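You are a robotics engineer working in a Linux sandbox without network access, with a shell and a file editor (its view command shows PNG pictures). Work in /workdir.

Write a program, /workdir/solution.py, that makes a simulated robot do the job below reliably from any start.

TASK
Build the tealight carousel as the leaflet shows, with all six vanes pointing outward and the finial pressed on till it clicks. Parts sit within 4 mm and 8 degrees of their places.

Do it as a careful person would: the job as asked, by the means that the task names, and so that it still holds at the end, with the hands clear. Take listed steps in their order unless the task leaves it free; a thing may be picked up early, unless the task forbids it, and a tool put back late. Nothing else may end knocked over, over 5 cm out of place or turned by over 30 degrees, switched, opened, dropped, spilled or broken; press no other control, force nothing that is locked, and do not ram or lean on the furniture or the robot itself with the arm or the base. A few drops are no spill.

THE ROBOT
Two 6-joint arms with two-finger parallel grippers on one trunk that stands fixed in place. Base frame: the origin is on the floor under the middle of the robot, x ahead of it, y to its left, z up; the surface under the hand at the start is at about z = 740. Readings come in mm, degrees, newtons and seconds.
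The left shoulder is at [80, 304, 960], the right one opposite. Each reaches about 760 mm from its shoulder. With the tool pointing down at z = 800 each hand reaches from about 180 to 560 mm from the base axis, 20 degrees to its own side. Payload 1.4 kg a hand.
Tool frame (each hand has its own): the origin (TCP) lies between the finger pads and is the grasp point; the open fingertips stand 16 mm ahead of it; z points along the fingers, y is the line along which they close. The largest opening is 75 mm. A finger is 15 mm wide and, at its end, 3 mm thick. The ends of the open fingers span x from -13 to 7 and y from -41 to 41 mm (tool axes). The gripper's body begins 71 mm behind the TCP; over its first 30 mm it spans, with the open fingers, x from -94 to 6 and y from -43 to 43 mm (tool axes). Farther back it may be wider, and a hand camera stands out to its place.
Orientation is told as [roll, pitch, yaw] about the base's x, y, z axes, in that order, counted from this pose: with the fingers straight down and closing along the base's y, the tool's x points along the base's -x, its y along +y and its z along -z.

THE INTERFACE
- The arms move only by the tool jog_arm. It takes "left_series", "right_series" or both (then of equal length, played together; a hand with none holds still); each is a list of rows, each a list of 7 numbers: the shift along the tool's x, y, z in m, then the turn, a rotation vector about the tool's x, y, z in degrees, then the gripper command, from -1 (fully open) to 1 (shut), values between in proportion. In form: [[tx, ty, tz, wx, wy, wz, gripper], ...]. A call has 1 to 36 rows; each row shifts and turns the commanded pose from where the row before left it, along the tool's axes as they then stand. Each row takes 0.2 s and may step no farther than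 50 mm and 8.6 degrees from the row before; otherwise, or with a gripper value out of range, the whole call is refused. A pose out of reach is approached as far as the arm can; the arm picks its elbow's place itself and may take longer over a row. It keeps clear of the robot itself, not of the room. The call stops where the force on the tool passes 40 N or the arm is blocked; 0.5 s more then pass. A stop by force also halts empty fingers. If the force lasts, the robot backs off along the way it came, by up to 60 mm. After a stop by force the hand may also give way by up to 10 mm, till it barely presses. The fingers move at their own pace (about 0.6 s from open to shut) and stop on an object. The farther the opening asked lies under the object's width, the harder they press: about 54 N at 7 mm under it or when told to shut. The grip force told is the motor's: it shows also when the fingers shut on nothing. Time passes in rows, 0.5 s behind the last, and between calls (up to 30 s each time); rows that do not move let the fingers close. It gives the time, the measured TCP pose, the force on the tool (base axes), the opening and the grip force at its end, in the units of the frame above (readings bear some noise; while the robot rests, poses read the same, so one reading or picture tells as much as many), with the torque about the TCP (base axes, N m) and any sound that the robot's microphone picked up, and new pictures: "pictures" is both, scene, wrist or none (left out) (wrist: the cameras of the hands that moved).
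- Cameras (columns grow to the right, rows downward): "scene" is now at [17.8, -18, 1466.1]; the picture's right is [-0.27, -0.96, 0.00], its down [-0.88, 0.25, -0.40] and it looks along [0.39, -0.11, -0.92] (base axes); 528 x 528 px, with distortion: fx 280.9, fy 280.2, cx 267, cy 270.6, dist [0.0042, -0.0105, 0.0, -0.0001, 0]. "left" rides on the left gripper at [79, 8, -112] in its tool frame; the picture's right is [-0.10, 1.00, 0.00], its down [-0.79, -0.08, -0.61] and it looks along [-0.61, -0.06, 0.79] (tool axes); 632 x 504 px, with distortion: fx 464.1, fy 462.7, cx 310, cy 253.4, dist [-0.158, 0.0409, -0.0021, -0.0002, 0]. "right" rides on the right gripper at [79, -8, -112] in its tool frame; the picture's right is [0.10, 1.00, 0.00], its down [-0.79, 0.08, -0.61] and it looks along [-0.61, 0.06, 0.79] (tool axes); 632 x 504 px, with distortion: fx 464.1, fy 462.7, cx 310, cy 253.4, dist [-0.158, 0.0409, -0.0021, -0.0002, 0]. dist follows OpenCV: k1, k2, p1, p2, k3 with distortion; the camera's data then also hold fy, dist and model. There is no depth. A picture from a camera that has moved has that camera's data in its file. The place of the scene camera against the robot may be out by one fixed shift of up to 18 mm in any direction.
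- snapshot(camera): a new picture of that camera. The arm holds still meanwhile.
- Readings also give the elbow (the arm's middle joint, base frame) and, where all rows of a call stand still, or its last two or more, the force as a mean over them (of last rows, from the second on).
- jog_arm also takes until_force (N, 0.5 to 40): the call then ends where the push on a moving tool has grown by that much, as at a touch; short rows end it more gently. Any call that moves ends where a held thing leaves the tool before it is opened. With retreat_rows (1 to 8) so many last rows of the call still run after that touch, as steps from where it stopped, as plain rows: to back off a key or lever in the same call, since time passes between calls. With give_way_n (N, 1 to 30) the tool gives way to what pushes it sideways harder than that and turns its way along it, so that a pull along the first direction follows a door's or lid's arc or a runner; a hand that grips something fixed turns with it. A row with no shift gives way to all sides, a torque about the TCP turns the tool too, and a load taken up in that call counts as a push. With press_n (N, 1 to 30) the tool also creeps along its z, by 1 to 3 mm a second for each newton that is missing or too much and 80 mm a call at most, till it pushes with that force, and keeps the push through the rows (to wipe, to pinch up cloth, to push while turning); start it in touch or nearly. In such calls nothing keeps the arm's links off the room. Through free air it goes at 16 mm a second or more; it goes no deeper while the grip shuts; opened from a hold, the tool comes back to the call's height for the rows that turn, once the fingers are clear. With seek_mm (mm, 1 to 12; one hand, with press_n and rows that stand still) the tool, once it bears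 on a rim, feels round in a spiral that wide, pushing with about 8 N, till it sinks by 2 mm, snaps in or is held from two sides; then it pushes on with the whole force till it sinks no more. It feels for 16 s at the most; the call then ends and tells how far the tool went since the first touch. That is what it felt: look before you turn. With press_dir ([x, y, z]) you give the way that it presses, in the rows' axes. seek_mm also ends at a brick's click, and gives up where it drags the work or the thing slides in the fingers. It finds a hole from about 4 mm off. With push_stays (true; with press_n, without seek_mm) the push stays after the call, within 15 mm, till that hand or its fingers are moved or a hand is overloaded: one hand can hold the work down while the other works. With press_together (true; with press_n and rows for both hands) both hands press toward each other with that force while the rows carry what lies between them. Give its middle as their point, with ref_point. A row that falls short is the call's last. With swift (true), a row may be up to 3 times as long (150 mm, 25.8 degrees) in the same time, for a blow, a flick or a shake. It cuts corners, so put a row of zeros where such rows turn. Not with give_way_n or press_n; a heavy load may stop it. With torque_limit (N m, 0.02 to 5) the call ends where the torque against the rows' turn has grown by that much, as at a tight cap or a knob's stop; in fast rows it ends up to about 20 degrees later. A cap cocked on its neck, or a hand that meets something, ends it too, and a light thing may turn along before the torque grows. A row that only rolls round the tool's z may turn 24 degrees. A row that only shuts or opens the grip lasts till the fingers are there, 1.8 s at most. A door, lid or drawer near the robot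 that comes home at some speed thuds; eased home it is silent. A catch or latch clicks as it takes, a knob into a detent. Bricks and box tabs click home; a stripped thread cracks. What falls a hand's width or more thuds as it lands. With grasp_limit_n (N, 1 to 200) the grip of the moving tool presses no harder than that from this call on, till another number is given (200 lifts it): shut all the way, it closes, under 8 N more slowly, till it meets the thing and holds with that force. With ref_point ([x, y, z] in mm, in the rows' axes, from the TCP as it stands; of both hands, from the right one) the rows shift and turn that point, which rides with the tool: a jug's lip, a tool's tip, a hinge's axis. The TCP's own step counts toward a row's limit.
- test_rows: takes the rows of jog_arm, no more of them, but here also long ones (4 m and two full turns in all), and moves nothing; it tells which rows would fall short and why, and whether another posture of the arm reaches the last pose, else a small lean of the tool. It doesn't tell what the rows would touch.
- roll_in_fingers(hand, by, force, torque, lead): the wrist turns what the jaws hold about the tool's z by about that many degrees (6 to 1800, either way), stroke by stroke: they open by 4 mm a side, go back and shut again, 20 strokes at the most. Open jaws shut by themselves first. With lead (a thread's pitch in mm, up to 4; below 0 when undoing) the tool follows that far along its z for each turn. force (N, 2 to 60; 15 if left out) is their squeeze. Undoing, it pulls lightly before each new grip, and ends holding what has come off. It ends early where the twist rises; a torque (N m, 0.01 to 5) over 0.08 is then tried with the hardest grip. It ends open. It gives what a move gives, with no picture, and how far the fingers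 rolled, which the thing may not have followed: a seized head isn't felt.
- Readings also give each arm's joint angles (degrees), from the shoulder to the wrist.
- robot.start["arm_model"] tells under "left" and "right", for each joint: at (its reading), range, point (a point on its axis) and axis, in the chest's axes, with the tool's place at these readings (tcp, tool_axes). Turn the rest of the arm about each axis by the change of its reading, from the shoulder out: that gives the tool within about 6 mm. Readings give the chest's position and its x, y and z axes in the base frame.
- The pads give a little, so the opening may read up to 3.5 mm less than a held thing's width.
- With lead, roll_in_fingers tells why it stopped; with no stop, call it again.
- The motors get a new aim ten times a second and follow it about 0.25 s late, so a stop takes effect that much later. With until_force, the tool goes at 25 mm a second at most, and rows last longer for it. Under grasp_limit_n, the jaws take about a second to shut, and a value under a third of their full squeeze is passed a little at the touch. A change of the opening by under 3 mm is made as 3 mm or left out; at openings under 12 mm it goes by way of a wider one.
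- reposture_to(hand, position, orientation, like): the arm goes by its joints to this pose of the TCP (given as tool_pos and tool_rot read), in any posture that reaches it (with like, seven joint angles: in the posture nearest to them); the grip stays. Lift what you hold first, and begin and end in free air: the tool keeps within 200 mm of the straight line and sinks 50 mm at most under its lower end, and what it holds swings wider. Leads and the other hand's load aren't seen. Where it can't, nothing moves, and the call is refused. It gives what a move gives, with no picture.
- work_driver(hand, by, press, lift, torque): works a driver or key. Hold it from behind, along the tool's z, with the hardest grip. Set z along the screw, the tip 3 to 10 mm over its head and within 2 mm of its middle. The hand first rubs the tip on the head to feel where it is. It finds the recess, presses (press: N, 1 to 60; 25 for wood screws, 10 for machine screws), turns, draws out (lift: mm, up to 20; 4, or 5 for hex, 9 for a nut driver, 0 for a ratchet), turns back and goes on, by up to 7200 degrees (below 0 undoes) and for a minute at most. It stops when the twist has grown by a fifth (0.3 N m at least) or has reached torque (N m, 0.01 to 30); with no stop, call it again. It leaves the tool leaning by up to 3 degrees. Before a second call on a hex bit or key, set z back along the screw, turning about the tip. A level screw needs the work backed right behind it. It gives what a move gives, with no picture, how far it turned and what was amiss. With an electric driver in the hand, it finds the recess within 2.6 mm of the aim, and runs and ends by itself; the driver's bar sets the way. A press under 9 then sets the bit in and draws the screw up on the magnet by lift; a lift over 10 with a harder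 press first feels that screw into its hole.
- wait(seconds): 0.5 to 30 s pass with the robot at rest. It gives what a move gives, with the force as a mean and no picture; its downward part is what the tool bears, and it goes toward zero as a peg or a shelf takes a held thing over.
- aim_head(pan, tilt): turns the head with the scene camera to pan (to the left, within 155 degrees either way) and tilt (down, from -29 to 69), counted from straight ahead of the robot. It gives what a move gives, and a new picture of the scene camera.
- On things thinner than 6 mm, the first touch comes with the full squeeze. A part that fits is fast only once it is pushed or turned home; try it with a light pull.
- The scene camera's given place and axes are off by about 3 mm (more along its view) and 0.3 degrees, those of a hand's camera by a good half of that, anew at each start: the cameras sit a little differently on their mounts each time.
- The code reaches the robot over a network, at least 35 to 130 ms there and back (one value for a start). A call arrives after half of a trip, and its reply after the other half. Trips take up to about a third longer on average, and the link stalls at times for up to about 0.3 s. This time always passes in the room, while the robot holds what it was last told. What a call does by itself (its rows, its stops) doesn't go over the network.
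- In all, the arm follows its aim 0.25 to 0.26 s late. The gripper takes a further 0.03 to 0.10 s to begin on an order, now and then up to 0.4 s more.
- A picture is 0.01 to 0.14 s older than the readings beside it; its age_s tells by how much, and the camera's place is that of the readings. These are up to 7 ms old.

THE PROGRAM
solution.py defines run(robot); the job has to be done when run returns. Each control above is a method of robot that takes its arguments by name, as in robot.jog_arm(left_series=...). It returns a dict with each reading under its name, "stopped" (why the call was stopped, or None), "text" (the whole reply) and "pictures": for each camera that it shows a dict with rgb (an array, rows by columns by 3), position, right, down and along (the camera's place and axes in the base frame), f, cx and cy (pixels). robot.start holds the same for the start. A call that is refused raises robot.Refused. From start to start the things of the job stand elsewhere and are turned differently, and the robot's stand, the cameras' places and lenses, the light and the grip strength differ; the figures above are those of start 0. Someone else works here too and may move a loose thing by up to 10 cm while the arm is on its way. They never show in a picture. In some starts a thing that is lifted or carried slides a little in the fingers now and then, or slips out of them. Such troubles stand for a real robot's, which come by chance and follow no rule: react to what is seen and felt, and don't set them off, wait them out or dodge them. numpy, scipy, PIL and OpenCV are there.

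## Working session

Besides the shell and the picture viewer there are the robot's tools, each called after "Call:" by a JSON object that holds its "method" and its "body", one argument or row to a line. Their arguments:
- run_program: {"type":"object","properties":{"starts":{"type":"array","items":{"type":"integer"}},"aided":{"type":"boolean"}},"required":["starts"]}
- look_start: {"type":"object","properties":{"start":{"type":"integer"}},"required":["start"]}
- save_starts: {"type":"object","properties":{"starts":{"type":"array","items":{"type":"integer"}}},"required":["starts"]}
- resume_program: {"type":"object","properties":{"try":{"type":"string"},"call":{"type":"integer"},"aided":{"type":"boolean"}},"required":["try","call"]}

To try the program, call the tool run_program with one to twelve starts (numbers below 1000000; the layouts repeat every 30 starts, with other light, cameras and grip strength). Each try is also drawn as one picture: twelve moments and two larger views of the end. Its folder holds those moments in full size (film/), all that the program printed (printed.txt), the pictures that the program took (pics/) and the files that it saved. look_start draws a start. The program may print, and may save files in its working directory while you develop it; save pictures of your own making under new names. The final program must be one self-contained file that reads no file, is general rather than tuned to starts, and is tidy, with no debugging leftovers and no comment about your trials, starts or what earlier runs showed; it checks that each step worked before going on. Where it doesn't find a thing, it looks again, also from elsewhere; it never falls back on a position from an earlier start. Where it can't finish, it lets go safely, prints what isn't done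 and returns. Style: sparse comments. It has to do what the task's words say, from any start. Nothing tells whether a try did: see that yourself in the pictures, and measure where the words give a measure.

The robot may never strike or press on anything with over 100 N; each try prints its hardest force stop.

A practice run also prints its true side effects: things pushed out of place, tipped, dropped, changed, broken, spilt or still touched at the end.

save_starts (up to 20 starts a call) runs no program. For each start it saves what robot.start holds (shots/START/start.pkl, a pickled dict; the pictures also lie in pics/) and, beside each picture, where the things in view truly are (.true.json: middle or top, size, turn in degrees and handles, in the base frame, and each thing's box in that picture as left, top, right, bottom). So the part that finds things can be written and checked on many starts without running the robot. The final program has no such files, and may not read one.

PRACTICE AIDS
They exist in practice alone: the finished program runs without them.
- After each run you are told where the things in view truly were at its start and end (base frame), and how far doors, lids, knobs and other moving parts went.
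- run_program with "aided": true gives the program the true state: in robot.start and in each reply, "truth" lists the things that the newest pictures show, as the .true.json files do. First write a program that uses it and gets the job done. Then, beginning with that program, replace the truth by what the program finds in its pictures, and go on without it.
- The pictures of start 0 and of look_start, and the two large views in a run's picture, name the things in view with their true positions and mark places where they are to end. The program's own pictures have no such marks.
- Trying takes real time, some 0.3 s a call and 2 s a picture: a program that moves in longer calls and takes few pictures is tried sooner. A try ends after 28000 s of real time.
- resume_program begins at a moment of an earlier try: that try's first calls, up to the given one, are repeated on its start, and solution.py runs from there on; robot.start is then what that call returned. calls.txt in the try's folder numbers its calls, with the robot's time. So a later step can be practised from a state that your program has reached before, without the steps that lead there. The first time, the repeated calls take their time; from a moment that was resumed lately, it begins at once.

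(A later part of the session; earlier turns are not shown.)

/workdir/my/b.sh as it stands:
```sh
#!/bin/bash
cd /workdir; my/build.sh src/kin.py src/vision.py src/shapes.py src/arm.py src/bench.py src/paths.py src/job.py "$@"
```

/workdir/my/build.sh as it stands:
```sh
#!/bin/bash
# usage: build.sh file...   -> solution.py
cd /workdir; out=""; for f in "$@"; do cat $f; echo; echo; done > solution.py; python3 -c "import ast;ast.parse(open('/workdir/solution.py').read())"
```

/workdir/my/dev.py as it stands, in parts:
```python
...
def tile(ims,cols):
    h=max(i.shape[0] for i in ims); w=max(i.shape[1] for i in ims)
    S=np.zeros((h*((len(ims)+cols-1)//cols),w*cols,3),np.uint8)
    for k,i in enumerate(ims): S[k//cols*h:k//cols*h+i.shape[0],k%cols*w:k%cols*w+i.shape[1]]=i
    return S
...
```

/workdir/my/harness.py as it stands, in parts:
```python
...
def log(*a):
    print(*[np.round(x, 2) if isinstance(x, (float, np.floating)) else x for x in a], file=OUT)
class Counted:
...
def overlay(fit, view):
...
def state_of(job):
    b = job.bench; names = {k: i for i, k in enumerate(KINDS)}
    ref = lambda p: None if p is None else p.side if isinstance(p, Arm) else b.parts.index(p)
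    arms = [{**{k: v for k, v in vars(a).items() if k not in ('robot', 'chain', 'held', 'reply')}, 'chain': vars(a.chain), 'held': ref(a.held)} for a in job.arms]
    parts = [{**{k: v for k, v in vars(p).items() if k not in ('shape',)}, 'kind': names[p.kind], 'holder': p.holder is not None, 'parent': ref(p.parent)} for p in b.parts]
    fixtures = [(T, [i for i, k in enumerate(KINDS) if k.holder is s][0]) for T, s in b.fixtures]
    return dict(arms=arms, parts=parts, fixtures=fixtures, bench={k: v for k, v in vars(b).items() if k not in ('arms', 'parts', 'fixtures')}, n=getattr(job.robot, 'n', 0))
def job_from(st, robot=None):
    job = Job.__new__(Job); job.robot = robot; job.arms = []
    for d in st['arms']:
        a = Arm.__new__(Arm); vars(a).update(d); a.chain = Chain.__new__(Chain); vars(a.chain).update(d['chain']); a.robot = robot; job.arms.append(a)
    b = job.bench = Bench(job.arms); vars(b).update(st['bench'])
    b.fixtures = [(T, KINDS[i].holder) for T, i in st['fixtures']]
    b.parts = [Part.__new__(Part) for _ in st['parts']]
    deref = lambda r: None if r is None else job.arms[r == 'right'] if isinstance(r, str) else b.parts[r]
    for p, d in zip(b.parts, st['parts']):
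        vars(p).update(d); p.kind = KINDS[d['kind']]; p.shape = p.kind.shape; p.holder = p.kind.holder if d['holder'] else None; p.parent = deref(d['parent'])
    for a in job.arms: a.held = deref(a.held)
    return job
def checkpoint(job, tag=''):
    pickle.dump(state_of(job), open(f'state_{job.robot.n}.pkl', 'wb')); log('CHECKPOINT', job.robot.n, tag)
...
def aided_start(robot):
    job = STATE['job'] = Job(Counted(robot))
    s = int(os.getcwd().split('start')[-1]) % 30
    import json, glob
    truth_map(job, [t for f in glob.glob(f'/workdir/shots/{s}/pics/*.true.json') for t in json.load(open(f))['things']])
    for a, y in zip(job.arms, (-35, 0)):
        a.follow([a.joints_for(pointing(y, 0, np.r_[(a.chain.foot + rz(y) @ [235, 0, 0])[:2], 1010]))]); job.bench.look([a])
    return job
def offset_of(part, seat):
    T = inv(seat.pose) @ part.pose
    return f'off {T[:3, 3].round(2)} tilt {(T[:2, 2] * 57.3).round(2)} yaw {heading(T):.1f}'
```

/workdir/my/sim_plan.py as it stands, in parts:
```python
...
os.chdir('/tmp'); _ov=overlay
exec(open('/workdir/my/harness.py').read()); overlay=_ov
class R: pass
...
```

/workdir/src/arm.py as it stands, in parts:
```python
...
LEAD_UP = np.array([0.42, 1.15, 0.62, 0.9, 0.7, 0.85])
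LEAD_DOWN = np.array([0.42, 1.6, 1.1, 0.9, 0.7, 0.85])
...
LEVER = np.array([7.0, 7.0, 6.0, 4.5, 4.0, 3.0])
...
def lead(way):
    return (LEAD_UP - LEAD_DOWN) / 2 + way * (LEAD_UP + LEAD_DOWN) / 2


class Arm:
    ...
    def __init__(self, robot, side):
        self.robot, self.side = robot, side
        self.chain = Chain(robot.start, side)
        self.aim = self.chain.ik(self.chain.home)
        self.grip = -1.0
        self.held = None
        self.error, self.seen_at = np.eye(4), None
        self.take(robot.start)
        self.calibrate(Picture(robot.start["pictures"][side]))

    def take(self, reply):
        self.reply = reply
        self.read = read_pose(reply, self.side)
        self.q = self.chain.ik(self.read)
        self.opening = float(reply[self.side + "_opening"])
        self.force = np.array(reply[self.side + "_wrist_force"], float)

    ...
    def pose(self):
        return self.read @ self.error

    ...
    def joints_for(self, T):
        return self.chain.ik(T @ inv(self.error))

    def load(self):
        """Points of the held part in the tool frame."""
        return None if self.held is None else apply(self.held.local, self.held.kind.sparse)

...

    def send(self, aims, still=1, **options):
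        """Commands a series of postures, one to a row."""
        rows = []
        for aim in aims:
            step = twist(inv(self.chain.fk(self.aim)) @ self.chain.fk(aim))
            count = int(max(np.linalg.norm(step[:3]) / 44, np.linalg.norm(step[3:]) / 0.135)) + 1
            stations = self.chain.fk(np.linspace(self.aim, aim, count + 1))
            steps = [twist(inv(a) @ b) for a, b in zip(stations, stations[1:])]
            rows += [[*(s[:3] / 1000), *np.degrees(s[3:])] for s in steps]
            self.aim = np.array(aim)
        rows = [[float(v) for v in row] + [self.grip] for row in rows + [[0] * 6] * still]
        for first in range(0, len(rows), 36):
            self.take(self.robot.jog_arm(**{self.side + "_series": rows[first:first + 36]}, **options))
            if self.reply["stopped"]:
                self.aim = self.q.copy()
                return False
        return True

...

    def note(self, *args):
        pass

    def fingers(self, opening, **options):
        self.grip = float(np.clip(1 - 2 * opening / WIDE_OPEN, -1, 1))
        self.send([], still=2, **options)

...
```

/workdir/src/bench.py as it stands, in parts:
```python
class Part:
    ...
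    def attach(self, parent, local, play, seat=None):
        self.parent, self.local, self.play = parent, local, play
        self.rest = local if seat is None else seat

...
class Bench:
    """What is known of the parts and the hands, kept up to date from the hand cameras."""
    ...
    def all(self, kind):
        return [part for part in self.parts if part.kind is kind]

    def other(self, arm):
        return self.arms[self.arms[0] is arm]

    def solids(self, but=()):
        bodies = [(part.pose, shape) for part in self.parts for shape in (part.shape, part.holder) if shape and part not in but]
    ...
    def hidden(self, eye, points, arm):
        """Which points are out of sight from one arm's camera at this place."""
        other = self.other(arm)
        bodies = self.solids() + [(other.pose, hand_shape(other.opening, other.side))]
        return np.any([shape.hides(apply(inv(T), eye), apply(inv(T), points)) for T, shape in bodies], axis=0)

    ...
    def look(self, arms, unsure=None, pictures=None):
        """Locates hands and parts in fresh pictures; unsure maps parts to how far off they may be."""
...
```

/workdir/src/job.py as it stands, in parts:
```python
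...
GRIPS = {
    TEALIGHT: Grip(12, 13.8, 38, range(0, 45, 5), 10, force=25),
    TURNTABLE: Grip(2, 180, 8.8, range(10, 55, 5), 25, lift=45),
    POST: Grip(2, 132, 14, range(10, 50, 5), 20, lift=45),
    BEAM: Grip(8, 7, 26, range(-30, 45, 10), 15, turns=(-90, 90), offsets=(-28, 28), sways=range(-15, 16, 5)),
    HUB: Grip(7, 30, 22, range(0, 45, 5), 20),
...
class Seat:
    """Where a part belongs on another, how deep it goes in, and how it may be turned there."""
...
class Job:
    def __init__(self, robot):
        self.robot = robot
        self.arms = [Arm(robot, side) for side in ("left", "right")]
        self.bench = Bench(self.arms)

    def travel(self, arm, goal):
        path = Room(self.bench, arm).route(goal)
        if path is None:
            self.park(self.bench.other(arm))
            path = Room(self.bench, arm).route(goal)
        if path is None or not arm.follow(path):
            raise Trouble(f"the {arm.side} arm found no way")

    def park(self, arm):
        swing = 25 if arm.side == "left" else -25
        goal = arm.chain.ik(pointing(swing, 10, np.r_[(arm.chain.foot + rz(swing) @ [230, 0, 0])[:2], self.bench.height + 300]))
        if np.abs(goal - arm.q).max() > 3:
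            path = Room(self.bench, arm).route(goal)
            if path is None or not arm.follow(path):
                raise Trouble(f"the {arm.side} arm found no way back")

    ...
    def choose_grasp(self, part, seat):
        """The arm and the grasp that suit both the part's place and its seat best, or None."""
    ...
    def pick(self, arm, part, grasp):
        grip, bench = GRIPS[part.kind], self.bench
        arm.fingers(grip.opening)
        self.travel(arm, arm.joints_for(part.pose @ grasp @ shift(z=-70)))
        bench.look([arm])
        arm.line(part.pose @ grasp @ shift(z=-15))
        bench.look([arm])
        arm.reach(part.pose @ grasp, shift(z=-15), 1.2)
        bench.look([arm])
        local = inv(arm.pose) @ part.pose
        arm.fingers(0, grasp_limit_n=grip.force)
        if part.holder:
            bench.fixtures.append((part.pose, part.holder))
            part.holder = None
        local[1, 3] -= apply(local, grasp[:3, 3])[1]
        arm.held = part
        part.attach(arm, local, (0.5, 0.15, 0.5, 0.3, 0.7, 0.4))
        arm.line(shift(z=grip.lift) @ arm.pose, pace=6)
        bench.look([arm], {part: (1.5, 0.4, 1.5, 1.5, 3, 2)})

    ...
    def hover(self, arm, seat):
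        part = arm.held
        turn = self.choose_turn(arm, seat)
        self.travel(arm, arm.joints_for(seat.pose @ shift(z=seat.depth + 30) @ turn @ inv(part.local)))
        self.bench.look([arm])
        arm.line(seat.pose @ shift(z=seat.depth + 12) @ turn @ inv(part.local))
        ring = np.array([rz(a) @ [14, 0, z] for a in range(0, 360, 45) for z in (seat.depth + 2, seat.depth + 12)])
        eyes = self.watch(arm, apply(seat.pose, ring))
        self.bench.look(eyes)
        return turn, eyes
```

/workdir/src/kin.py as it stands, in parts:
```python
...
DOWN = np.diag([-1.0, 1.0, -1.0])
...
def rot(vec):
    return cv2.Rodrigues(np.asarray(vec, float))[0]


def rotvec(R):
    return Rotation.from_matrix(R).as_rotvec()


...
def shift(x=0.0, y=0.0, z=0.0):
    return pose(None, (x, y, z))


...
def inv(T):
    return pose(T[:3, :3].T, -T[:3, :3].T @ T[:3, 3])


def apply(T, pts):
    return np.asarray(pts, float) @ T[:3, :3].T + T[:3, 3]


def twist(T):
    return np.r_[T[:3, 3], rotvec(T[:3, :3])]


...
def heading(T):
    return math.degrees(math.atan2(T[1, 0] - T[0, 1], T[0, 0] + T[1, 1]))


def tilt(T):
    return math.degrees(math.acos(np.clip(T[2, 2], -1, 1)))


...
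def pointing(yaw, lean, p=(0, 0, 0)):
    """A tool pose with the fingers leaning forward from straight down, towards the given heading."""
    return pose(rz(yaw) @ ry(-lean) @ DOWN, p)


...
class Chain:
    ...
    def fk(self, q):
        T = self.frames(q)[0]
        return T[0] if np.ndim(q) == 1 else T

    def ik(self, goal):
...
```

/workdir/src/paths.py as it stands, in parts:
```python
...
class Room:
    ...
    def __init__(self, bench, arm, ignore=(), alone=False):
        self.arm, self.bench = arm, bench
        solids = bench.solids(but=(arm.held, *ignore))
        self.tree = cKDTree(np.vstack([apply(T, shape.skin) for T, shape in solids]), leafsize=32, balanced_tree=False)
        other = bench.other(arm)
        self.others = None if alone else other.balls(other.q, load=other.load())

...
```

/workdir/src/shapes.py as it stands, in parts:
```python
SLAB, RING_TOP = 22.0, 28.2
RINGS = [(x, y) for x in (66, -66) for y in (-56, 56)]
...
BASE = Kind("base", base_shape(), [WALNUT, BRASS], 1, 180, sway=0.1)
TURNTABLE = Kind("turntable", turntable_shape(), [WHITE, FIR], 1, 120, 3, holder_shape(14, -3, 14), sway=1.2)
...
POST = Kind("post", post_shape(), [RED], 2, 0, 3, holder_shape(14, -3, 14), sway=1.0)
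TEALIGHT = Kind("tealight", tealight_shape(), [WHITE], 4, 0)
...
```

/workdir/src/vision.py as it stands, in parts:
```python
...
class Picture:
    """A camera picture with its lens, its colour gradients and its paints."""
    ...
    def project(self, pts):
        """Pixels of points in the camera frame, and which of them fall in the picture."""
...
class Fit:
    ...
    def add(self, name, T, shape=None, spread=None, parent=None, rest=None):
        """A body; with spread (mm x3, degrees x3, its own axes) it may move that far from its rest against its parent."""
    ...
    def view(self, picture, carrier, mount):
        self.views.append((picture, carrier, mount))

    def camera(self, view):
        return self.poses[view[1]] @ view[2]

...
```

```bash
cd /workdir && python3 - <<'E'
p='/workdir/src/arm.py'; s=open(p).read()
a=s.index("    def send(self"); b=s.index("    def note(self")
s=s[:a]+'''    def send(self, aims, **options):
        """Commands a series of postures, one to a row."""
        rows = []
        for aim in aims:
            step = twist(inv(self.chain.fk(self.aim)) @ self.chain.fk(aim))
            count = int(max(np.linalg.norm(step[:3]) / 44, np.linalg.norm(step[3:]) / 0.135)) + 1
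            stations = self.chain.fk(np.linspace(self.aim, aim, count + 1))
            steps = [twist(inv(a) @ b) for a, b in zip(stations, stations[1:])]
            rows += [[*map(float, s[:3] / 1000), *map(float, np.degrees(s[3:])), self.grip] for s in steps]
            self.aim = np.array(aim)
        for first in range(0, len(rows), 36):
            reply = self.robot.jog_arm(**{self.side + "_series": rows[first:first + 36]}, **options)
            for arm in (self, self.partner):
                arm.take(reply)
            if reply["stopped"]:
                self.aim = self.q.copy()
                return False
        return True

    def leading(self, path, pace):
        """Aims along a path of postures at so many mm a row, each joint led by its friction."""
        aims = []
        for a, b in zip(path, path[1:]):
            length = np.linalg.norm((b - a) * LEVER)
            way = np.clip((b - a) / 0.3, -1, 1)
            if not aims:
                aims.append(a + lead(0.7 * way))
            count = int(length / pace + (1 if length < 2 * pace else 2))
            share = np.arange(1, count + 1) / count
            share = share if count < 4 else share - 0.12 * np.sin(2 * np.pi * share)
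            aims += [a + s * (b - a) + lead(way) for s in share]
        return aims

    def rest_at(self, aims, goal):
        """Plays the aims, then takes the lead off so that the joints don't creep on."""
        return self.send(aims + [aims[-1], goal + lead(0)])

    def follow(self, path, pace=30.0, free=True):
        path = np.vstack([self.q, path])
        done = self.rest_at(self.leading(path, pace), path[-1])
        if done and free:
            self.resync(0.7 * (np.abs(path[-1] - path[-2]) > 1.5))
        return done

    def resync(self, trust):
        """Corrects the tracked command by where the joints have come to rest in free air."""
        ahead = self.aim - self.q
        ahead += trust * (lead(0) - ahead)
        self.aim = self.q + np.clip(ahead, -LEAD_DOWN - 0.15, LEAD_UP + 0.15)

    def line(self, T, pace=12.0, free=True):
        """Moves the hand straight to a pose."""
        start = self.pose
        step = np.r_[T[:3, 3] - start[:3, 3], rotvec(start[:3, :3].T @ T[:3, :3])]
        count = int(np.linalg.norm(step[:3]) / 25) + 1
        poses = [pose(start[:3, :3] @ rot(s * step[3:]), start[:3, 3] + s * step[:3]) for s in np.arange(1, count + 1) / count]
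        return self.follow(self.joints_for(np.array(poses)), pace, free)

    def approach(self, T, back, point=(0, 0, 0), slack=1.0):
        """Backs off and ramps slowly to a pose; all joints slide, so each stops a repeatable way behind its aim."""
        goal, top = self.joints_for(np.array([T, back]))
        idle = np.abs(goal - top) < 0.4
        ways = np.where(idle, 1 - 2 * (np.arange(64)[:, None] >> np.arange(6) & 1), np.sign(goal - top))
        starts = goal - ways * np.maximum(np.abs(goal - top), slack)
        strays = (self.chain.fk(starts) @ self.error @ np.r_[point, 1])[:, :3] - apply(back, point)
        best = np.argmin(np.linalg.norm(strays, axis=1) - strays[:, 2])
        start, way, top = starts[best], ways[best], np.where(idle, goal, top)
        aims = self.leading([self.q, top], 10) + [start + lead(-way)] * 2
        aims += [q + lead(way) for q in (*np.linspace(start, top, 3), *np.linspace(top, goal, 9)[1:])]
        return self.rest_at(aims, goal)

    def reach(self, T, back, tolerance, point=(0, 0, 0), tries=4):
        """Brings a point of the hand to its place in free air, approaching afresh until it is near enough."""
        for attempt in range(tries):
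            if not self.approach(T, back, point):
                return False
            self.resync(0.6 if attempt else 0.9)
            miss = apply(T, point) - apply(self.pose, point)
            self.note('reach', miss)
            if np.linalg.norm(miss) < tolerance:
                return True
        return False

'''+s[b:]
s=s.replace('''        self.send([], still=2, **options)''','''        self.send([self.aim] * 2, **options)''')
s=s.replace("        self.held = None\n","        self.held = self.partner = None\n")
open(p,'w').write(s)
p='/workdir/src/bench.py'; s=open(p).read()
s=s.replace('''    def other(self, arm):
        return self.arms[self.arms[0] is arm]

''','').replace("self.other(arm)","arm.partner")
open(p,'w').write(s)
p='/workdir/src/paths.py'; s=open(p).read()
s=s.replace("bench.other(arm)","arm.partner")
open(p,'w').write(s)
p='/workdir/src/job.py'; s=open(p).read()
s=s.replace("self.bench.other(arm)","arm.partner")
s=s.replace('''        self.bench = Bench(self.arms)
''','''        self.arms[0].partner, self.arms[1].partner = self.arms[::-1]
        self.bench = Bench(self.arms)
''')
s=s.replace('''        arm.line(part.pose @ grasp @ shift(z=-15))
        bench.look([arm])
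        arm.reach(part.pose @ grasp, shift(z=-15), 1.2)
''','''        arm.line(part.pose @ grasp @ shift(z=-22))
        bench.look([arm])
        arm.reach(part.pose @ grasp, part.pose @ grasp @ shift(z=-22), 1.6)
''')
s=s.replace('''        arm.line(seat.pose @ shift(z=seat.depth + 12) @ turn @ inv(part.local))
''','''        hand = lambda height: seat.pose @ shift(z=height) @ turn @ inv(part.local)
        arm.reach(hand(seat.depth + 9), hand(seat.depth + 27), 9, part.local[:3, 3])
''')
s+='''
    def offset(self, part, seat):
        return (inv(seat.pose) @ part.pose)[:3, 3]

    def enter(self, arm, seat, turn, eyes):
        """Taps the part lightly on its seat, correcting by sight, until it slips in."""
        part = arm.held
        hand = lambda height: seat.pose @ shift(z=height) @ turn @ inv(part.local)
        arm.reach(hand(seat.depth + 4), hand(seat.depth + 22), 1.2, part.local[:3, 3], 3)
        self.bench.look(eyes)
        trim = np.zeros(3)
        for attempt in range(8):
            arm.approach(shift(*trim) @ hand(seat.depth - 4), shift(*trim) @ hand(seat.depth + 14), part.local[:3, 3])
            arm.note('tap', self.offset(part, seat) - [0, 0, seat.depth], arm.force)
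            self.bench.look(eyes)
            offset = self.offset(part, seat)
            arm.note('seen', offset - [0, 0, seat.depth])
            if offset[2] < seat.depth - 1.8:
                return True
            trim -= 0.6 * seat.pose[:3, :3] @ [offset[0], offset[1], 0]
        return False

    def sink(self, arm, seat, turn, until=0):
        part = arm.held
        for _ in range(14):
            before = self.offset(part, seat)[2]
            height = max(before - 8, until - 2.5)
            arm.line(seat.pose @ shift(z=height) @ turn @ inv(part.local), pace=3, free=False)
            now = self.offset(part, seat)
            arm.note('sink', now, arm.force)
            if now[2] < until + 0.5 or now[2] > before - 1:
                break

    def release(self, arm, seat, turn):
        part = arm.held
        arm.fingers(GRIPS[part.kind].width + 12)
        arm.held = None
        part.attach(seat.parent, seat.local @ turn, seat.play)
'''
open(p,'w').write(s)
p='/workdir/my/harness.py'; s=open(p).read()
s=s.replace("'held', 'reply')","'held', 'reply', 'partner')")
s=s.replace("    b = job.bench = Bench(job.arms)","    job.arms[0].partner, job.arms[1].partner = job.arms[::-1]\n    b = job.bench = Bench(job.arms)")
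open(p,'w').write(s)
E
cat > my/exp9.py <<'E'
def run(robot):
    job = aided_start(robot); b = job.bench; base = b.all(BASE)[0]; tt = b.all(TURNTABLE)[0]
    s = int(os.getcwd().split('start')[-1])
    steps = [(p, Seat(TEALIGHT, base, shift(*at, SLAB), 6.2)) for p, at in zip(b.all(TEALIGHT), RINGS)][:4 if s == 0 else 0] + [(tt, Seat(TURNTABLE, base, shift(0, 0, 1), 21, (0, 120, 240)))]
    steps += [(p, Seat(POST, base, shift(0, y, 8), 14)) for p, y in zip(b.all(POST), (-80, 80))]
    for part, seat in steps:
        arm, grasp = job.choose_grasp(part, seat); log('GRASP', part.kind.name, arm.side, tilt(grasp @ pose(DOWN)), heading(part.pose @ grasp @ pose(DOWN)))
        job.park(arm.partner)
        job.pick(arm, part, grasp); log('opening', arm.opening)
        turn, eyes = job.hover(arm, seat); log(offset_of(part, seat), len(eyes)); checkpoint(job, 'hover')
        if not job.enter(arm, seat, turn, eyes): return
        job.sink(arm, seat, turn); b.look(eyes); log(offset_of(part, seat))
        job.release(arm, seat, turn); arm.line(arm.pose @ shift(z=-50), pace=8); b.look(eyes, {part: (1, 1, 2, 2, 2, 3)}); log('END', offset_of(part, seat))
        checkpoint(job, 'done')
E
my/b.sh my/harness.py my/exp9.py
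```

```text
(no output)
```

Call:
{"method": "run_program", "body": {
  "starts": [0,1],
  "aided": true
}}

```text
start 0: the program ran to its end; ended at 541 s after 242 calls; force stops 0; side effects: none; picture: runs/012_start0/film.png
truly, at the start (base frame, mm): carousel base middle [479.0, -201.0, 763.0], turned -87.0 degrees; tree turntable middle [482.0, 130.0, 871.0], turned -87.0 degrees; tealight middle [330.0, -43.0, 757.0], turned -87.0 degrees; tealight middle [327.0, 28.0, 757.0], turned -87.0 degrees; tealight middle [402.0, -40.0, 757.0], turned -87.0 degrees; tealight middle [398.0, 32.0, 757.0], turned -87.0 degrees; turned post middle [328.0, 102.0, 836.0], turned -87.0 degrees; turned post middle [325.0, 161.0, 836.0], turned -87.0 degrees; top beam middle [617.0, -454.0, 765.0], turned -87.0 degrees; spoked hub middle [519.0, -4.0, 767.0], turned -77.0 degrees; fan vane middle [375.0, -387.0, 769.0], turned 3.0 degrees; fan vane middle [379.0, -467.0, 769.0], turned 3.0 degrees; fan vane middle [383.0, -546.0, 769.0], turned 3.0 degrees; fan vane middle [499.0, -380.0, 769.0], turned 3.0 degrees; fan vane middle [504.0, -460.0, 769.0], turned 3.0 degrees; fan vane middle [508.0, -540.0, 769.0], turned 3.0 degrees
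truly, at the end (base frame, mm): carousel base middle [478.0, -200.0, 763.0], turned -87.0 degrees; tree turntable middle [479.0, -201.0, 876.0], turned -86.0 degrees; tealight middle [546.0, -254.0, 779.0], turned -119.0 degrees; tealight middle [542.0, -142.0, 779.0], turned -78.0 degrees; tealight middle [318.0, 15.0, 757.0], turned -87.0 degrees; tealight middle [410.0, -148.0, 779.0], turned -107.0 degrees; turned post middle [482.0, -281.0, 841.0], turned -137.0 degrees; turned post middle [475.0, -120.0, 841.0], turned -127.0 degrees; top beam middle [617.0, -454.0, 765.0], turned -87.0 degrees; spoked hub middle [519.0, -4.0, 767.0], turned -77.0 degrees; fan vane middle [375.0, -387.0, 769.0], turned 3.0 degrees; fan vane middle [379.0, -467.0, 769.0], turned 3.0 degrees; fan vane middle [383.0, -546.0, 769.0], turned 3.0 degrees; fan vane middle [500.0, -380.0, 769.0], turned 3.0 degrees; fan vane middle [504.0, -460.0, 769.0], turned 3.0 degrees; fan vane middle [508.0, -540.0, 769.0], turned 3.0 degrees

start 1: the program ran to its end; ended at 227 s after 105 calls; force stops 0; side effects: none; picture: runs/012_start1/film.png
truly, at the start (base frame, mm): carousel base middle [466.0, -201.0, 763.0], turned -91.0 degrees; tree turntable middle [491.0, 128.0, 871.0], turned -91.0 degrees; tealight middle [329.0, -34.0, 757.0], turned -91.0 degrees; tealight middle [330.0, 38.0, 757.0], turned -91.0 degrees; tealight middle [401.0, -35.0, 757.0], turned -91.0 degrees; tealight middle [402.0, 37.0, 757.0], turned -91.0 degrees; turned post middle [336.0, 111.0, 836.0], turned -91.0 degrees; turned post middle [337.0, 171.0, 836.0], turned -91.0 degrees; top beam middle [586.0, -463.0, 765.0], turned -91.0 degrees; spoked hub middle [519.0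, -7.0, 767.0], turned -81.0 degrees; fan vane middle [349.0, -379.0, 769.0], turned -1.0 degrees; fan vane middle [348.0, -459.0, 769.0], turned -1.0 degrees; fan vane middle [346.0, -539.0, 769.0], turned -1.0 degrees; fan vane middle [474.0, -381.0, 769.0], turned -1.0 degrees; fan vane middle [473.0, -461.0, 769.0], turned -1.0 degrees; fan vane middle [471.0, -541.0, 769.0], turned -1.0 degrees
truly, at the end (base frame, mm): carousel base middle [466.0, -201.0, 763.0], turned -91.0 degrees; tree turntable middle [475.0, -197.0, 890.0], turned -94.0 degrees; tealight middle [329.0, -34.0, 757.0], turned -91.0 degrees; tealight middle [330.0, 38.0, 757.0], turned -91.0 degrees; tealight middle [401.0, -35.0, 757.0], turned -91.0 degrees; tealight middle [402.0, 37.0, 757.0], turned -91.0 degrees; turned post middle [465.0, -281.0, 841.0], turned -152.0 degrees; turned post middle [468.0, -121.0, 841.0], turned -121.0 degrees; top beam middle [586.0, -463.0, 765.0], turned -91.0 degrees; spoked hub middle [519.0, -7.0, 767.0], turned -81.0 degrees; fan vane middle [349.0, -379.0, 769.0], turned -1.0 degrees; fan vane middle [348.0, -459.0, 769.0], turned -1.0 degrees; fan vane middle [347.0, -539.0, 769.0], turned -1.0 degrees; fan vane middle [474.0, -381.0, 769.0], turned -1.0 degrees; fan vane middle [473.0, -461.0, 769.0], turned -1.0 degrees; fan vane middle [471.0, -541.0, 769.0], turned -1.0 degrees
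```

```bash
cd /workdir; cut -c1-170 runs/012_start0/out.txt | grep -v '^  look' ; echo; cut -c1-200 runs/012_start1/out.txt
```

```text
GRASP tealight right 10.0 43.0
    reach [-1.83  0.51 -0.04]
    reach [-1.03 -0.69 -1.14]
    reach [0.46 0.41 0.44]
opening 36.2
    reach [-1.02 -0.29 -1.67]
off [ 0.54  0.53 17.99] tilt [0.4  0.12] yaw -30.1 2
CHECKPOINT 24 hover
    reach [-1.28 -0.42 -2.12]
    reach [ 0.14 -0.5  -0.41]
    tap [-0.04  0.15 -4.02] [1.1 0.1 0. ]
    seen [-0.36 -0.25 -3.95]
    sink [-0.84 -0.52  0.05] [5.6 0.2 4.3]
off [-0.51 -0.27  0.26] tilt [0.13 0.18] yaw -30.0
END off [-0.54 -0.6   0.33] tilt [-0.59 -0.16] yaw -30.0
CHECKPOINT 38 done
GRASP tealight right 15.0 13.02
    reach [-2.12 -1.42 -2.13]
    reach [0.4  0.51 0.38]
opening 36.2
    reach [-0.54 -0.9  -0.87]
off [-2.31 -0.79 17.99] tilt [-0.36 -0.25] yaw 9.6 2
CHECKPOINT 57 hover
    reach [0.04 0.24 0.23]
    tap [ 0.38  0.25 -4.85] [-1.6  0.6  0.7]
    seen [ 0.77  0.28 -5.24]
    sink [1.06 0.79 0.09] [ 0.5 -0.1  1.4]
off [0.59 0.22 0.38] tilt [ 0.31 -0.07] yaw 10.3
END off [-0.07 -0.14  0.29] tilt [-0.24 -0.09] yaw 10.0
CHECKPOINT 70 done
GRASP tealight right 10.0 32.99
    reach [-1.43  0.35 -1.32]
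    reach [0.86 0.95 0.34]
opening 0.9
    reach [-0.99 -1.11  0.49]
off [ 1.3   0.24 14.82] tilt [ 0.16 -0.46] yaw -30.1 2
CHECKPOINT 89 hover
    reach [-1.01 -0.14 -1.24]
    reach [-0.04 -0.29  0.78]
    tap [ 0.25  0.14 -4.05] [-1.3 -0.2  0. ]
    seen [ 0.36  0.52 -3.84]
    sink [ 1.11 -0.01 -1.73] [ 0.7  1.1 -0.9]
off [ 1.39  0.55 -1.7 ] tilt [-0.33  0.11] yaw -30.0
END off [0. 0. 0.] tilt [-0. -0.] yaw -30.0
CHECKPOINT 103 done
GRASP tealight right 10.0 43.0
    reach [-1.57 -1.33 -2.37]
    reach [0.54 0.37 0.61]
opening 36.5
    reach [-0.78 -0.12 -0.91]
off [ 0.55 -1.38 18.04] tilt [ 0.06 -0.61] yaw -20.0 2
CHECKPOINT 123 hover
    reach [-0.58  0.31 -0.3 ]
    tap [ 0.33  0.28 -4.01] [-1.1 -1.8 -0.5]
    seen [ 0.18 -0.67 -3.95]
    sink [ 0.   -0.41  0.26] [2.3 0.2 1.6]
off [-0.22 -0.76  0.67] tilt [ 0.48 -0.05] yaw -19.8
END off [-0.11 -0.87  0.44] tilt [0.18 0.05] yaw -20.0
CHECKPOINT 136 done
GRASP turntable right 50.0 22.75
    reach [ 1.09  1.17 -0.45]
    reach [-0.    0.58 -0.56]
opening 7.8
    reach [2.07 0.21 3.97]
off [-2.51  0.15 26.14] tilt [0.35 0.22] yaw 0.6 2
CHECKPOINT 156 hover
    reach [-0.64 -0.59 -0.04]
    tap [-0.22 -0.09 -3.75] [0.9 0.4 0.5]
    seen [ 2.76 -2.63 -0.3 ]
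    tap [ 0.73  2.52 -1.57] [1.4 0.5 0.3]
    seen [ 2.48  3.08 -0.67]
    tap [-0.53 -0.02 -2.24] [2.2 0.  0. ]
    seen [-0.53 -0.32 -2.25]
    sink [0.38 0.49 9.95] [-0.3 -1.3 -1.9]
    sink [2.8  1.45 6.16] [ 0.7 -0.1  2.6]
    sink [6.88 1.84 6.1 ] [0.4 0.1 3. ]
off [6.68 1.43 6.24] tilt [-1.09 -0.42] yaw 0.1
END off [ 0.33 -0.07  6.35] tilt [-0.14  0.04] yaw 0.9
CHECKPOINT 177 done
GRASP post right 20.0 52.87
    reach [-0.78 -2.37 -4.02]
    reach [ 0.51 -0.07 -0.69]
opening 13.9
    reach [-1.83  0.77 -2.42]
off [ 4.38 -2.98 29.17] tilt [0.06 0.26] yaw -49.4 2
CHECKPOINT 196 hover
    reach [ 0.73 -0.41  0.32]
    tap [-0.39 -0.86 -4.1 ] [-0.7 -0.9 -0.2]
    seen [ 0.   -0.09 -4.46]
    sink [-0.24  0.05  1.93] [-2.3 -0.6 -0.5]
    sink [-0.11 -0.04  0.02] [-1.   0.1  1.5]
off [-0.49  0.04  0.49] tilt [-0.16  0.16] yaw -50.1
END off [-0.51  0.09  0.15] tilt [ 0.16 -0.05] yaw -50.0
CHECKPOINT 210 done
GRASP post right 30.0 63.0
    reach [ 0.97 -0.12 -0.24]
opening 14.2
    reach [-0.78 -0.7  -2.35]
off [ 0.74  0.61 26.29] tilt [-0.59 -0.1 ] yaw -40.4 2
CHECKPOINT 228 hover
    reach [ 0.37 -0.38  0.7 ]
    tap [-0.26 -0.18 -2.96] [-0.2  0.1 -0.8]
    seen [-0.52  0.24 -3.06]
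    sink [-0.13 -0.28  5.34] [0.  0.1 1. ]
    sink [0.01 0.   0.13] [0.5 0.5 2.6]
off [-0.38  0.23  0.29] tilt [-0.    0.14] yaw -40.1
END off [-0.36  0.23  0.26] tilt [ 0.17 -0.08] yaw -40.1
CHECKPOINT 242 done

  look 2 l 989/1204 d=7.7mm,5.2° vane11:0.34/58 1.1s
  look 4 r 1719/1891 d=1.7mm,3.6° 1.3s
GRASP turntable right 50.0 28.87
  look 8 r 161/167 d=3.0mm,0.5° 0.2s
  look 10 r 178/185 d=1.2mm,0.2° 0.2s
    reach [-0.13 -0.94 -1.28]
  look 12 r 165/170 d=0.3mm,0.1° 0.2s
  look 15 r 0/0 d=0.0mm,0.0° held 0.93/87 [-0.5  0.   0.6 -0.1 -0.8  0.1] 0.1s
opening 7.6
  look 17 r 42/42 d=0.0mm,0.0° held 1.00/87 [-0.1  0.   0.1 -0.  -0.   0. ] 0.1s
    reach [2.   1.45 2.67]
  look 22 r 17/54 d=0.0mm,0.0° l 1232/1624 d=8.8mm,1.7° held 0.86/601 [-0.   0.  -0.1  0.  -0.2 -0.1] finial9:0.31/35 vane16:0.57/60 0.7s
off [-2.07 -2.08 27.76] tilt [0.6  0.04] yaw -0.2 2
CHECKPOINT 22 hover
    reach [-0.96  0.02  0.46]
  look 25 r 131/134 d=2.5mm,0.9° l 969/1614 d=0.1mm,0.0° held 0.38/606 [-0. -0.  0.  0.  0.  0.] turntable7:0.38/606 0.3s
    tap [ 1.93 -0.32 -2.54] [-1.7 -0.2 -0.6]
  look 28 r 131/135 d=0.3mm,0.1° l 982/1589 d=0.1mm,0.0° held 0.39/574 [-0. -0.  0.  0.  0.  0.] turntable7:0.39/574 beam10:0.52/31 0.2s
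    seen [ 1.96 -0.33 -2.3 ]
    sink [ 8.84  3.33 18.43] [ 0.7 -0.3  1.2]
  look 31 r 75/75 d=1.1mm,0.1° l 1107/1647 d=0.3mm,0.1° held 0.55/619 [ 0.   0.   0.3  0.1  0.4 -0.1] turntable7:0.55/619 0.2s
off [ 8.89  3.79 19.66] tilt [-1.72 -0.79] yaw 0.2
  look 35 r 123/160 d=1.9mm,0.6° l 1003/1644 d=0.1mm,0.0° turntable7:0.39/632 vane16:0.59/59 0.4s
END off [0. 0. 0.] tilt [ 0. -0.] yaw 0.0
CHECKPOINT 35 done
GRASP post right 20.0 58.94
  look 40 r 294/329 d=2.7mm,1.1° 0.2s
  look 42 r 336/382 d=0.9mm,0.1° 0.1s
    reach [-1.32 -2.13 -4.75]
    reach [ 0.71 -0.24 -0.22]
  look 45 r 360/403 d=0.9mm,0.2° 0.2s
  look 48 r 155/162 d=1.0mm,0.1° held 0.90/191 [ 0.3 -0.   1.1  0.1  3.3 -0.1] 0.2s
opening 14.1
  look 50 r 785/1212 d=6.7mm,0.4° held 0.66/198 [ 0.   0.   0.  -0.1  0.2  0. ] turntable7:0.24/452 hub8:0.41/27 0.5s
    reach [-2.55  0.97 -3.87]
  look 56 r 740/1142 d=0.7mm,0.3° l 1251/1929 d=1.8mm,1.1° held 0.83/375 [ 0.2  0.  -0.3 -0.   0.2  0. ] turntable7:0.21/860 0.7s
off [ 3.83 -1.17 26.44] tilt [-0.97 -0.02] yaw -60.3 2
CHECKPOINT 56 hover
    reach [ 0.87 -0.39  0.32]
  look 59 r 755/1189 d=0.2mm,0.0° l 1251/1925 d=0.1mm,0.1° held 0.83/383 [ 0.1  0.  -0.2 -0.1 -0.   0. ] turntable7:0.22/913 0.2s
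    tap [-0.3   1.54 -4.51] [ 1.1 -0.9 -0.6]
  look 62 r 716/1186 d=1.1mm,0.2° l 1225/1906 d=0.2mm,0.1° held 0.82/364 [-0.   0.   0.  -0.   0.1  0. ] turntable7:0.18/915 0.4s
    seen [ 0.06  0.01 -4.21]
    sink [ 0.74 -0.36  1.29] [-2.2  0.  -0.4]
    sink [ 0.83 -0.16 -0.01] [-0.8  0.6  1.4]
  look 66 r 683/1184 d=0.3mm,0.0° l 1185/1893 d=0.2mm,0.0° held 0.78/325 [ 0.1  0.  -0.1 -0.1  0.1  0. ] turntable7:0.16/928 0.2s
off [ 1.02 -0.27  0.16] tilt [-0.24 -0.01] yaw -60.1
  look 70 r 984/1483 d=0.6mm,0.2° l 1240/1926 d=0.2mm,0.0° turntable7:0.22/891 0.6s
END off [ 0.74 -0.44 -0.02] tilt [-0.2   0.34] yaw -59.9
CHECKPOINT 70 done
GRASP post right 30.0 58.99
  look 75 r 154/165 d=4.1mm,0.6° 0.1s
  look 77 r 224/238 d=0.9mm,0.1° 0.1s
    reach [ 0.02  0.55 -0.9 ]
  look 79 r 248/259 d=0.5mm,0.1° 0.1s
  look 82 r 0/0 d=0.0mm,0.0° held 0.88/189 [-0.   0.1  0.1  0.5 -0.1 -0.4] 0.1s
opening 14.1
  look 84 r 775/881 d=2.4mm,0.8° held 0.92/188 [ 0. -0. -0. -0. -0.  0.] turntable7:0.30/105 0.4s
    reach [-1.18  0.22 -1.77]
  look 89 r 524/729 d=1.6mm,0.3° l 1047/1856 d=2.5mm,2.5° held 0.80/378 [-0.1 -0.   0.3 -0.1  0.3  0. ] base0:0.40/585 post5:0.26/118 turntable7:0.24/418 beam10:0.44/41 vane14:0.30/50 1.1s
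off [ 1.55 -0.53 26.3 ] tilt [-0.64  0.22] yaw -30.2 2
CHECKPOINT 89 hover
    reach [-1.37  0.83 -0.3 ]
    reach [-0.29 -2.24 -0.81]
    reach [ 0.63 -0.14  0.39]
  look 94 r 686/780 d=0.3mm,0.2° l 1220/1904 d=0.1mm,0.3° held 0.80/396 [ 0.2 -0.  -0.3 -0.1  0.1  0.1] turntable7:0.24/436 beam10:0.33/48 vane14:0.30/37 0.3s
    tap [-0.69  0.11 -4.02] [-1.1 -0.7  0. ]
  look 97 r 688/800 d=0.1mm,0.2° l 1241/1880 d=0.2mm,0.1° held 0.81/386 [ 0.1 -0.  -0.1 -0.   0.   0. ] turntable7:0.25/432 beam10:0.24/49 vane14:0.35/48 0.3s
    seen [-0.46 -0.   -4.12]
    sink [ 0.05 -0.59  1.67] [-1.1 -0.7  1. ]
    sink [0.45 0.02 0.07] [0.6 0.7 1.8]
  look 101 r 748/872 d=0.3mm,0.2° l 1206/1806 d=0.2mm,0.1° held 0.79/354 [ 0.1 -0.  -0.1 -0.  -0.1  0. ] turntable7:0.32/432 beam10:0.33/54 vane14:0.49/39 0.3s
off [ 0.01 -0.04  0.29] tilt [0.05 0.06] yaw -30.0
  look 105 r 856/1029 d=0.6mm,0.1° l 1203/1872 d=0.3mm,0.1° turntable7:0.30/519 beam10:0.26/53 vane14:0.37/38 0.6s
END off [-0.3  -0.01  0.88] tilt [ 0.05 -0.22] yaw -29.8
CHECKPOINT 105 done
```

```bash
cd /workdir && awk '/CHECKPOINT 70/,/opening 0.9/' runs/012_start0/out.txt | cut -c1-200; awk '/GRASP turntable/,/CHECKPOINT 177/' runs/012_start0/out.txt | cut -c1-200
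cat >> my/dev.py <<'E'
def harness():
    global overlay
    ov=overlay; cwd=os.getcwd(); os.chdir('/tmp'); exec(open(W+'my/harness.py').read(),globals()); os.chdir(cwd); overlay=ov; Bench.look=_look
def load_look(run,n):
    st=pickle.load(open(W+f'runs/{run}/look_{n}.pkl','rb')); job=job_from(st); pics={}
    for side,d in st['pictures'].items():
        p=Picture.__new__(Picture); vars(p).update(d); p.rgb=cv2.imdecode(d['png'],1); p.soft=cv2.GaussianBlur(p.rgb.astype(np.float32),(0,0),0.7); p.gradients=p.paints=None
        pics[job.arms[side=='right']]=p
    return job,pics,{job.bench.parts[k]:v for k,v in st['unsure'].items()}
def around(fit,view,pt,half):
    uv=view[0].project(apply(inv(fit.camera(view)),np.array([pt])))[0][0]; return (uv[0]-half,uv[1]-half,uv[0]+half,uv[1]+half)
E
cat > my/show.py <<'E'
exec(open('/workdir/my/dev.py').read()); harness()
run=sys.argv[1]; ims=[]
for n in sys.argv[2:]:
    job,pics,unsure=load_look(run,int(n)); fit=job.bench.look(list(pics),unsure,pics)
    ims+=[overlay(fit,v,1,flip=True) for v in fit.views]
cv2.imwrite(W+'my/a.png',tile(ims,min(3,len(ims))))
E
python3 - <<'E'
exec(open('/workdir/my/dev.py').read()); harness()
ims=[]
for n in (156,159,162,177):
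    job,pics,unsure=load_look('012_start0',n); fit=job.bench.look(list(pics),unsure,pics); base=job.bench.parts[0]
    v=fit.views[1]; c=around(fit,v,apply(base.pose,[0,0,35]),55)
    ims+=[overlay(fit,v,4,c,True,1.8)]
    if n==156: ims+=[overlay(fit,v,4,c,True,2.5,names=[])]; full=[overlay(fit,w,0.8,flip=True) for w in fit.views]
cv2.imwrite('my/a.png',tile(ims+full,4))
E
```

```text
CHECKPOINT 70 done
GRASP tealight right 10.0 32.99
  look 74 r 940/1058 d=1.1mm,0.2° post5:0.46/52 0.4s
  look 76 r 638/855 d=1.2mm,0.1° tealight3:0.06/161 tealight4:0.53/70 0.2s
    reach [-1.43  0.35 -1.32]
    reach [0.86 0.95 0.34]
  look 79 r 467/676 d=0.5mm,0.2° tealight3:0.09/172 tealight4:0.53/55 0.2s
  look 82 r 605/711 d=0.6mm,0.1° held 0.01/144 [ 0.  0. -0.  0.  0.  0.] tealight3:0.01/144 0.3s
opening 0.9
GRASP turntable right 50.0 22.75
  look 141 r 164/177 d=2.2mm,0.6° 0.2s
  look 143 r 179/184 d=0.7mm,0.1° 0.2s
    reach [ 1.09  1.17 -0.45]
    reach [-0.    0.58 -0.56]
  look 146 r 175/177 d=0.6mm,0.1° 0.2s
  look 149 r 0/0 d=0.0mm,0.0° held 0.95/117 [-0.3  0.1  0.4 -0.  -0.3  0. ] 0.1s
opening 7.8
  look 151 r 28/28 d=0.0mm,0.0° held 0.95/113 [-0.  -0.   0.  -0.   0.   0.1] 0.1s
    reach [2.07 0.21 3.97]
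  look 156 r 15/50 d=0.0mm,0.0° l 1414/1683 d=3.4mm,1.0° held 0.92/611 [-0.1 -0.  -0.   0.1  0.1  0.1] tealight3:0.31/54 finial9:0.26/39 vane15:0.56/54 0.9s
off [-2.51  0.15 26.14] tilt [0.35 0.22] yaw 0.6 2
CHECKPOINT 156 hover
    reach [-0.64 -0.59 -0.04]
  look 159 r 49/49 d=0.0mm,0.0° l 1150/1642 d=0.1mm,0.1° held 0.53/605 [0. 0. 0. 0. 0. 0.] tealight3:0.31/58 turntable7:0.53/605 0.3s
    tap [-0.22 -0.09 -3.75] [0.9 0.4 0.5]
  look 162 r 90/91 d=4.2mm,0.6° l 1136/1613 d=0.1mm,0.1° held 0.50/618 [0. 0. 0. 0. 0. 0.] tealight3:0.36/58 turntable7:0.50/618 0.3s
    seen [ 2.76 -2.63 -0.3 ]
    tap [ 0.73  2.52 -1.57] [1.4 0.5 0.3]
  look 165 r 74/76 d=0.9mm,0.2° l 1376/1612 d=0.3mm,0.1° held 0.90/624 [-0.1  0.   0.1  0.3  0.7  0.1] tealight3:0.32/59 0.2s
    seen [ 2.48  3.08 -0.67]
    tap [-0.53 -0.02 -2.24] [2.2 0.  0. ]
  look 168 r 124/128 d=0.2mm,0.1° l 1386/1595 d=0.1mm,0.0° held 0.90/612 [-0.1  0.  -0.   0.1 -0.1  0. ] tealight3:0.39/56 0.2s
    seen [-0.53 -0.32 -2.25]
    sink [0.38 0.49 9.95] [-0.3 -1.3 -1.9]
    sink [2.8  1.45 6.16] [ 0.7 -0.1  2.6]
    sink [6.88 1.84 6.1 ] [0.4 0.1 3. ]
  look 173 r 167/171 d=1.0mm,0.2° l 1163/1634 d=0.2mm,0.1° held 0.52/606 [0. 0. 0. 0. 0. 0.] tealight3:0.28/54 turntable7:0.52/606 0.3s
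off [6.68 1.43 6.24] tilt [-1.09 -0.42] yaw 0.1
  look 177 r 181/193 d=2.0mm,0.4° l 1401/1635 d=0.2mm,0.1° tealight3:0.31/54 0.4s
END off [ 0.33 -0.07  6.35] tilt [-0.14  0.04] yaw 0.9
CHECKPOINT 177 done
```

View /workdir/my/a.png

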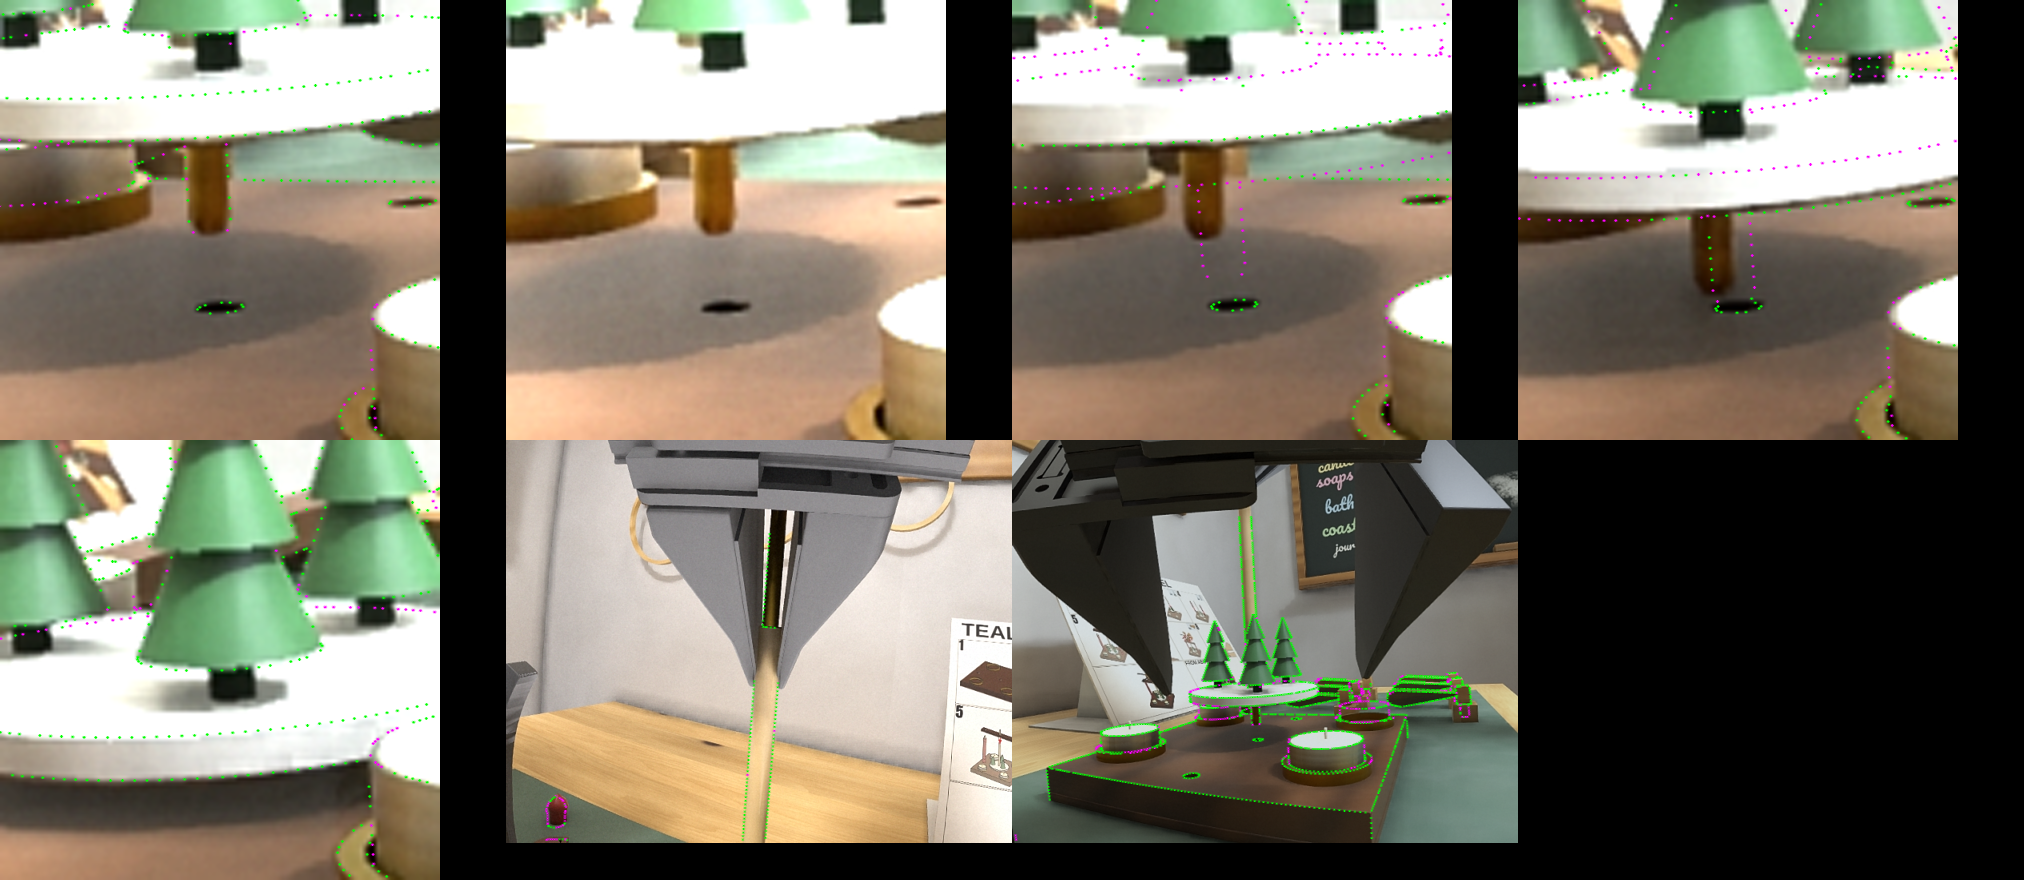

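```bash
cd /workdir && cat > my/exp10.py <<'E'
def run(robot):
    job = Job(Counted(robot)); arm = job.arms[1]; c = arm.chain; shown = set()
    def test(T):
        s = twist(inv(c.home) @ T)
        r = robot.test_rows(right_series=[[*map(float, s[:3] / 1000), *map(float, np.degrees(s[3:])), -1]])
        t = r['text']; key = t[:25] + str('body' in t)
        if key not in shown: shown.add(key); log('TEXT', t[:500], list(r.keys()))
        return t
    for y in (-220, -300, -380):
        for x in (260, 290, 320, 350):
            row = []
            for lean in (0, 10, 15, 20, 25, 30, 35):
                T = pointing(0, lean, (x, y, 779)); t = test(T); q = c.ik(T)
                row.append(f"{lean}:{'ok' if 'short' not in t or 'no row' in t.lower() else 'BODY' if 'body' in t else 'no'}({q[1]:.0f},{q[2]:.0f},{q[3]:.0f})")
            log(x, y, *row)
    for x in (600, 610, 620, 625, 630, 635, 640):
        T = pointing(0, 20, (x, -300, 900)); log(x, c.ik(T), test(T)[:150])
E
my/b.sh my/harness.py my/exp10.py
```

```text
(no output)
```

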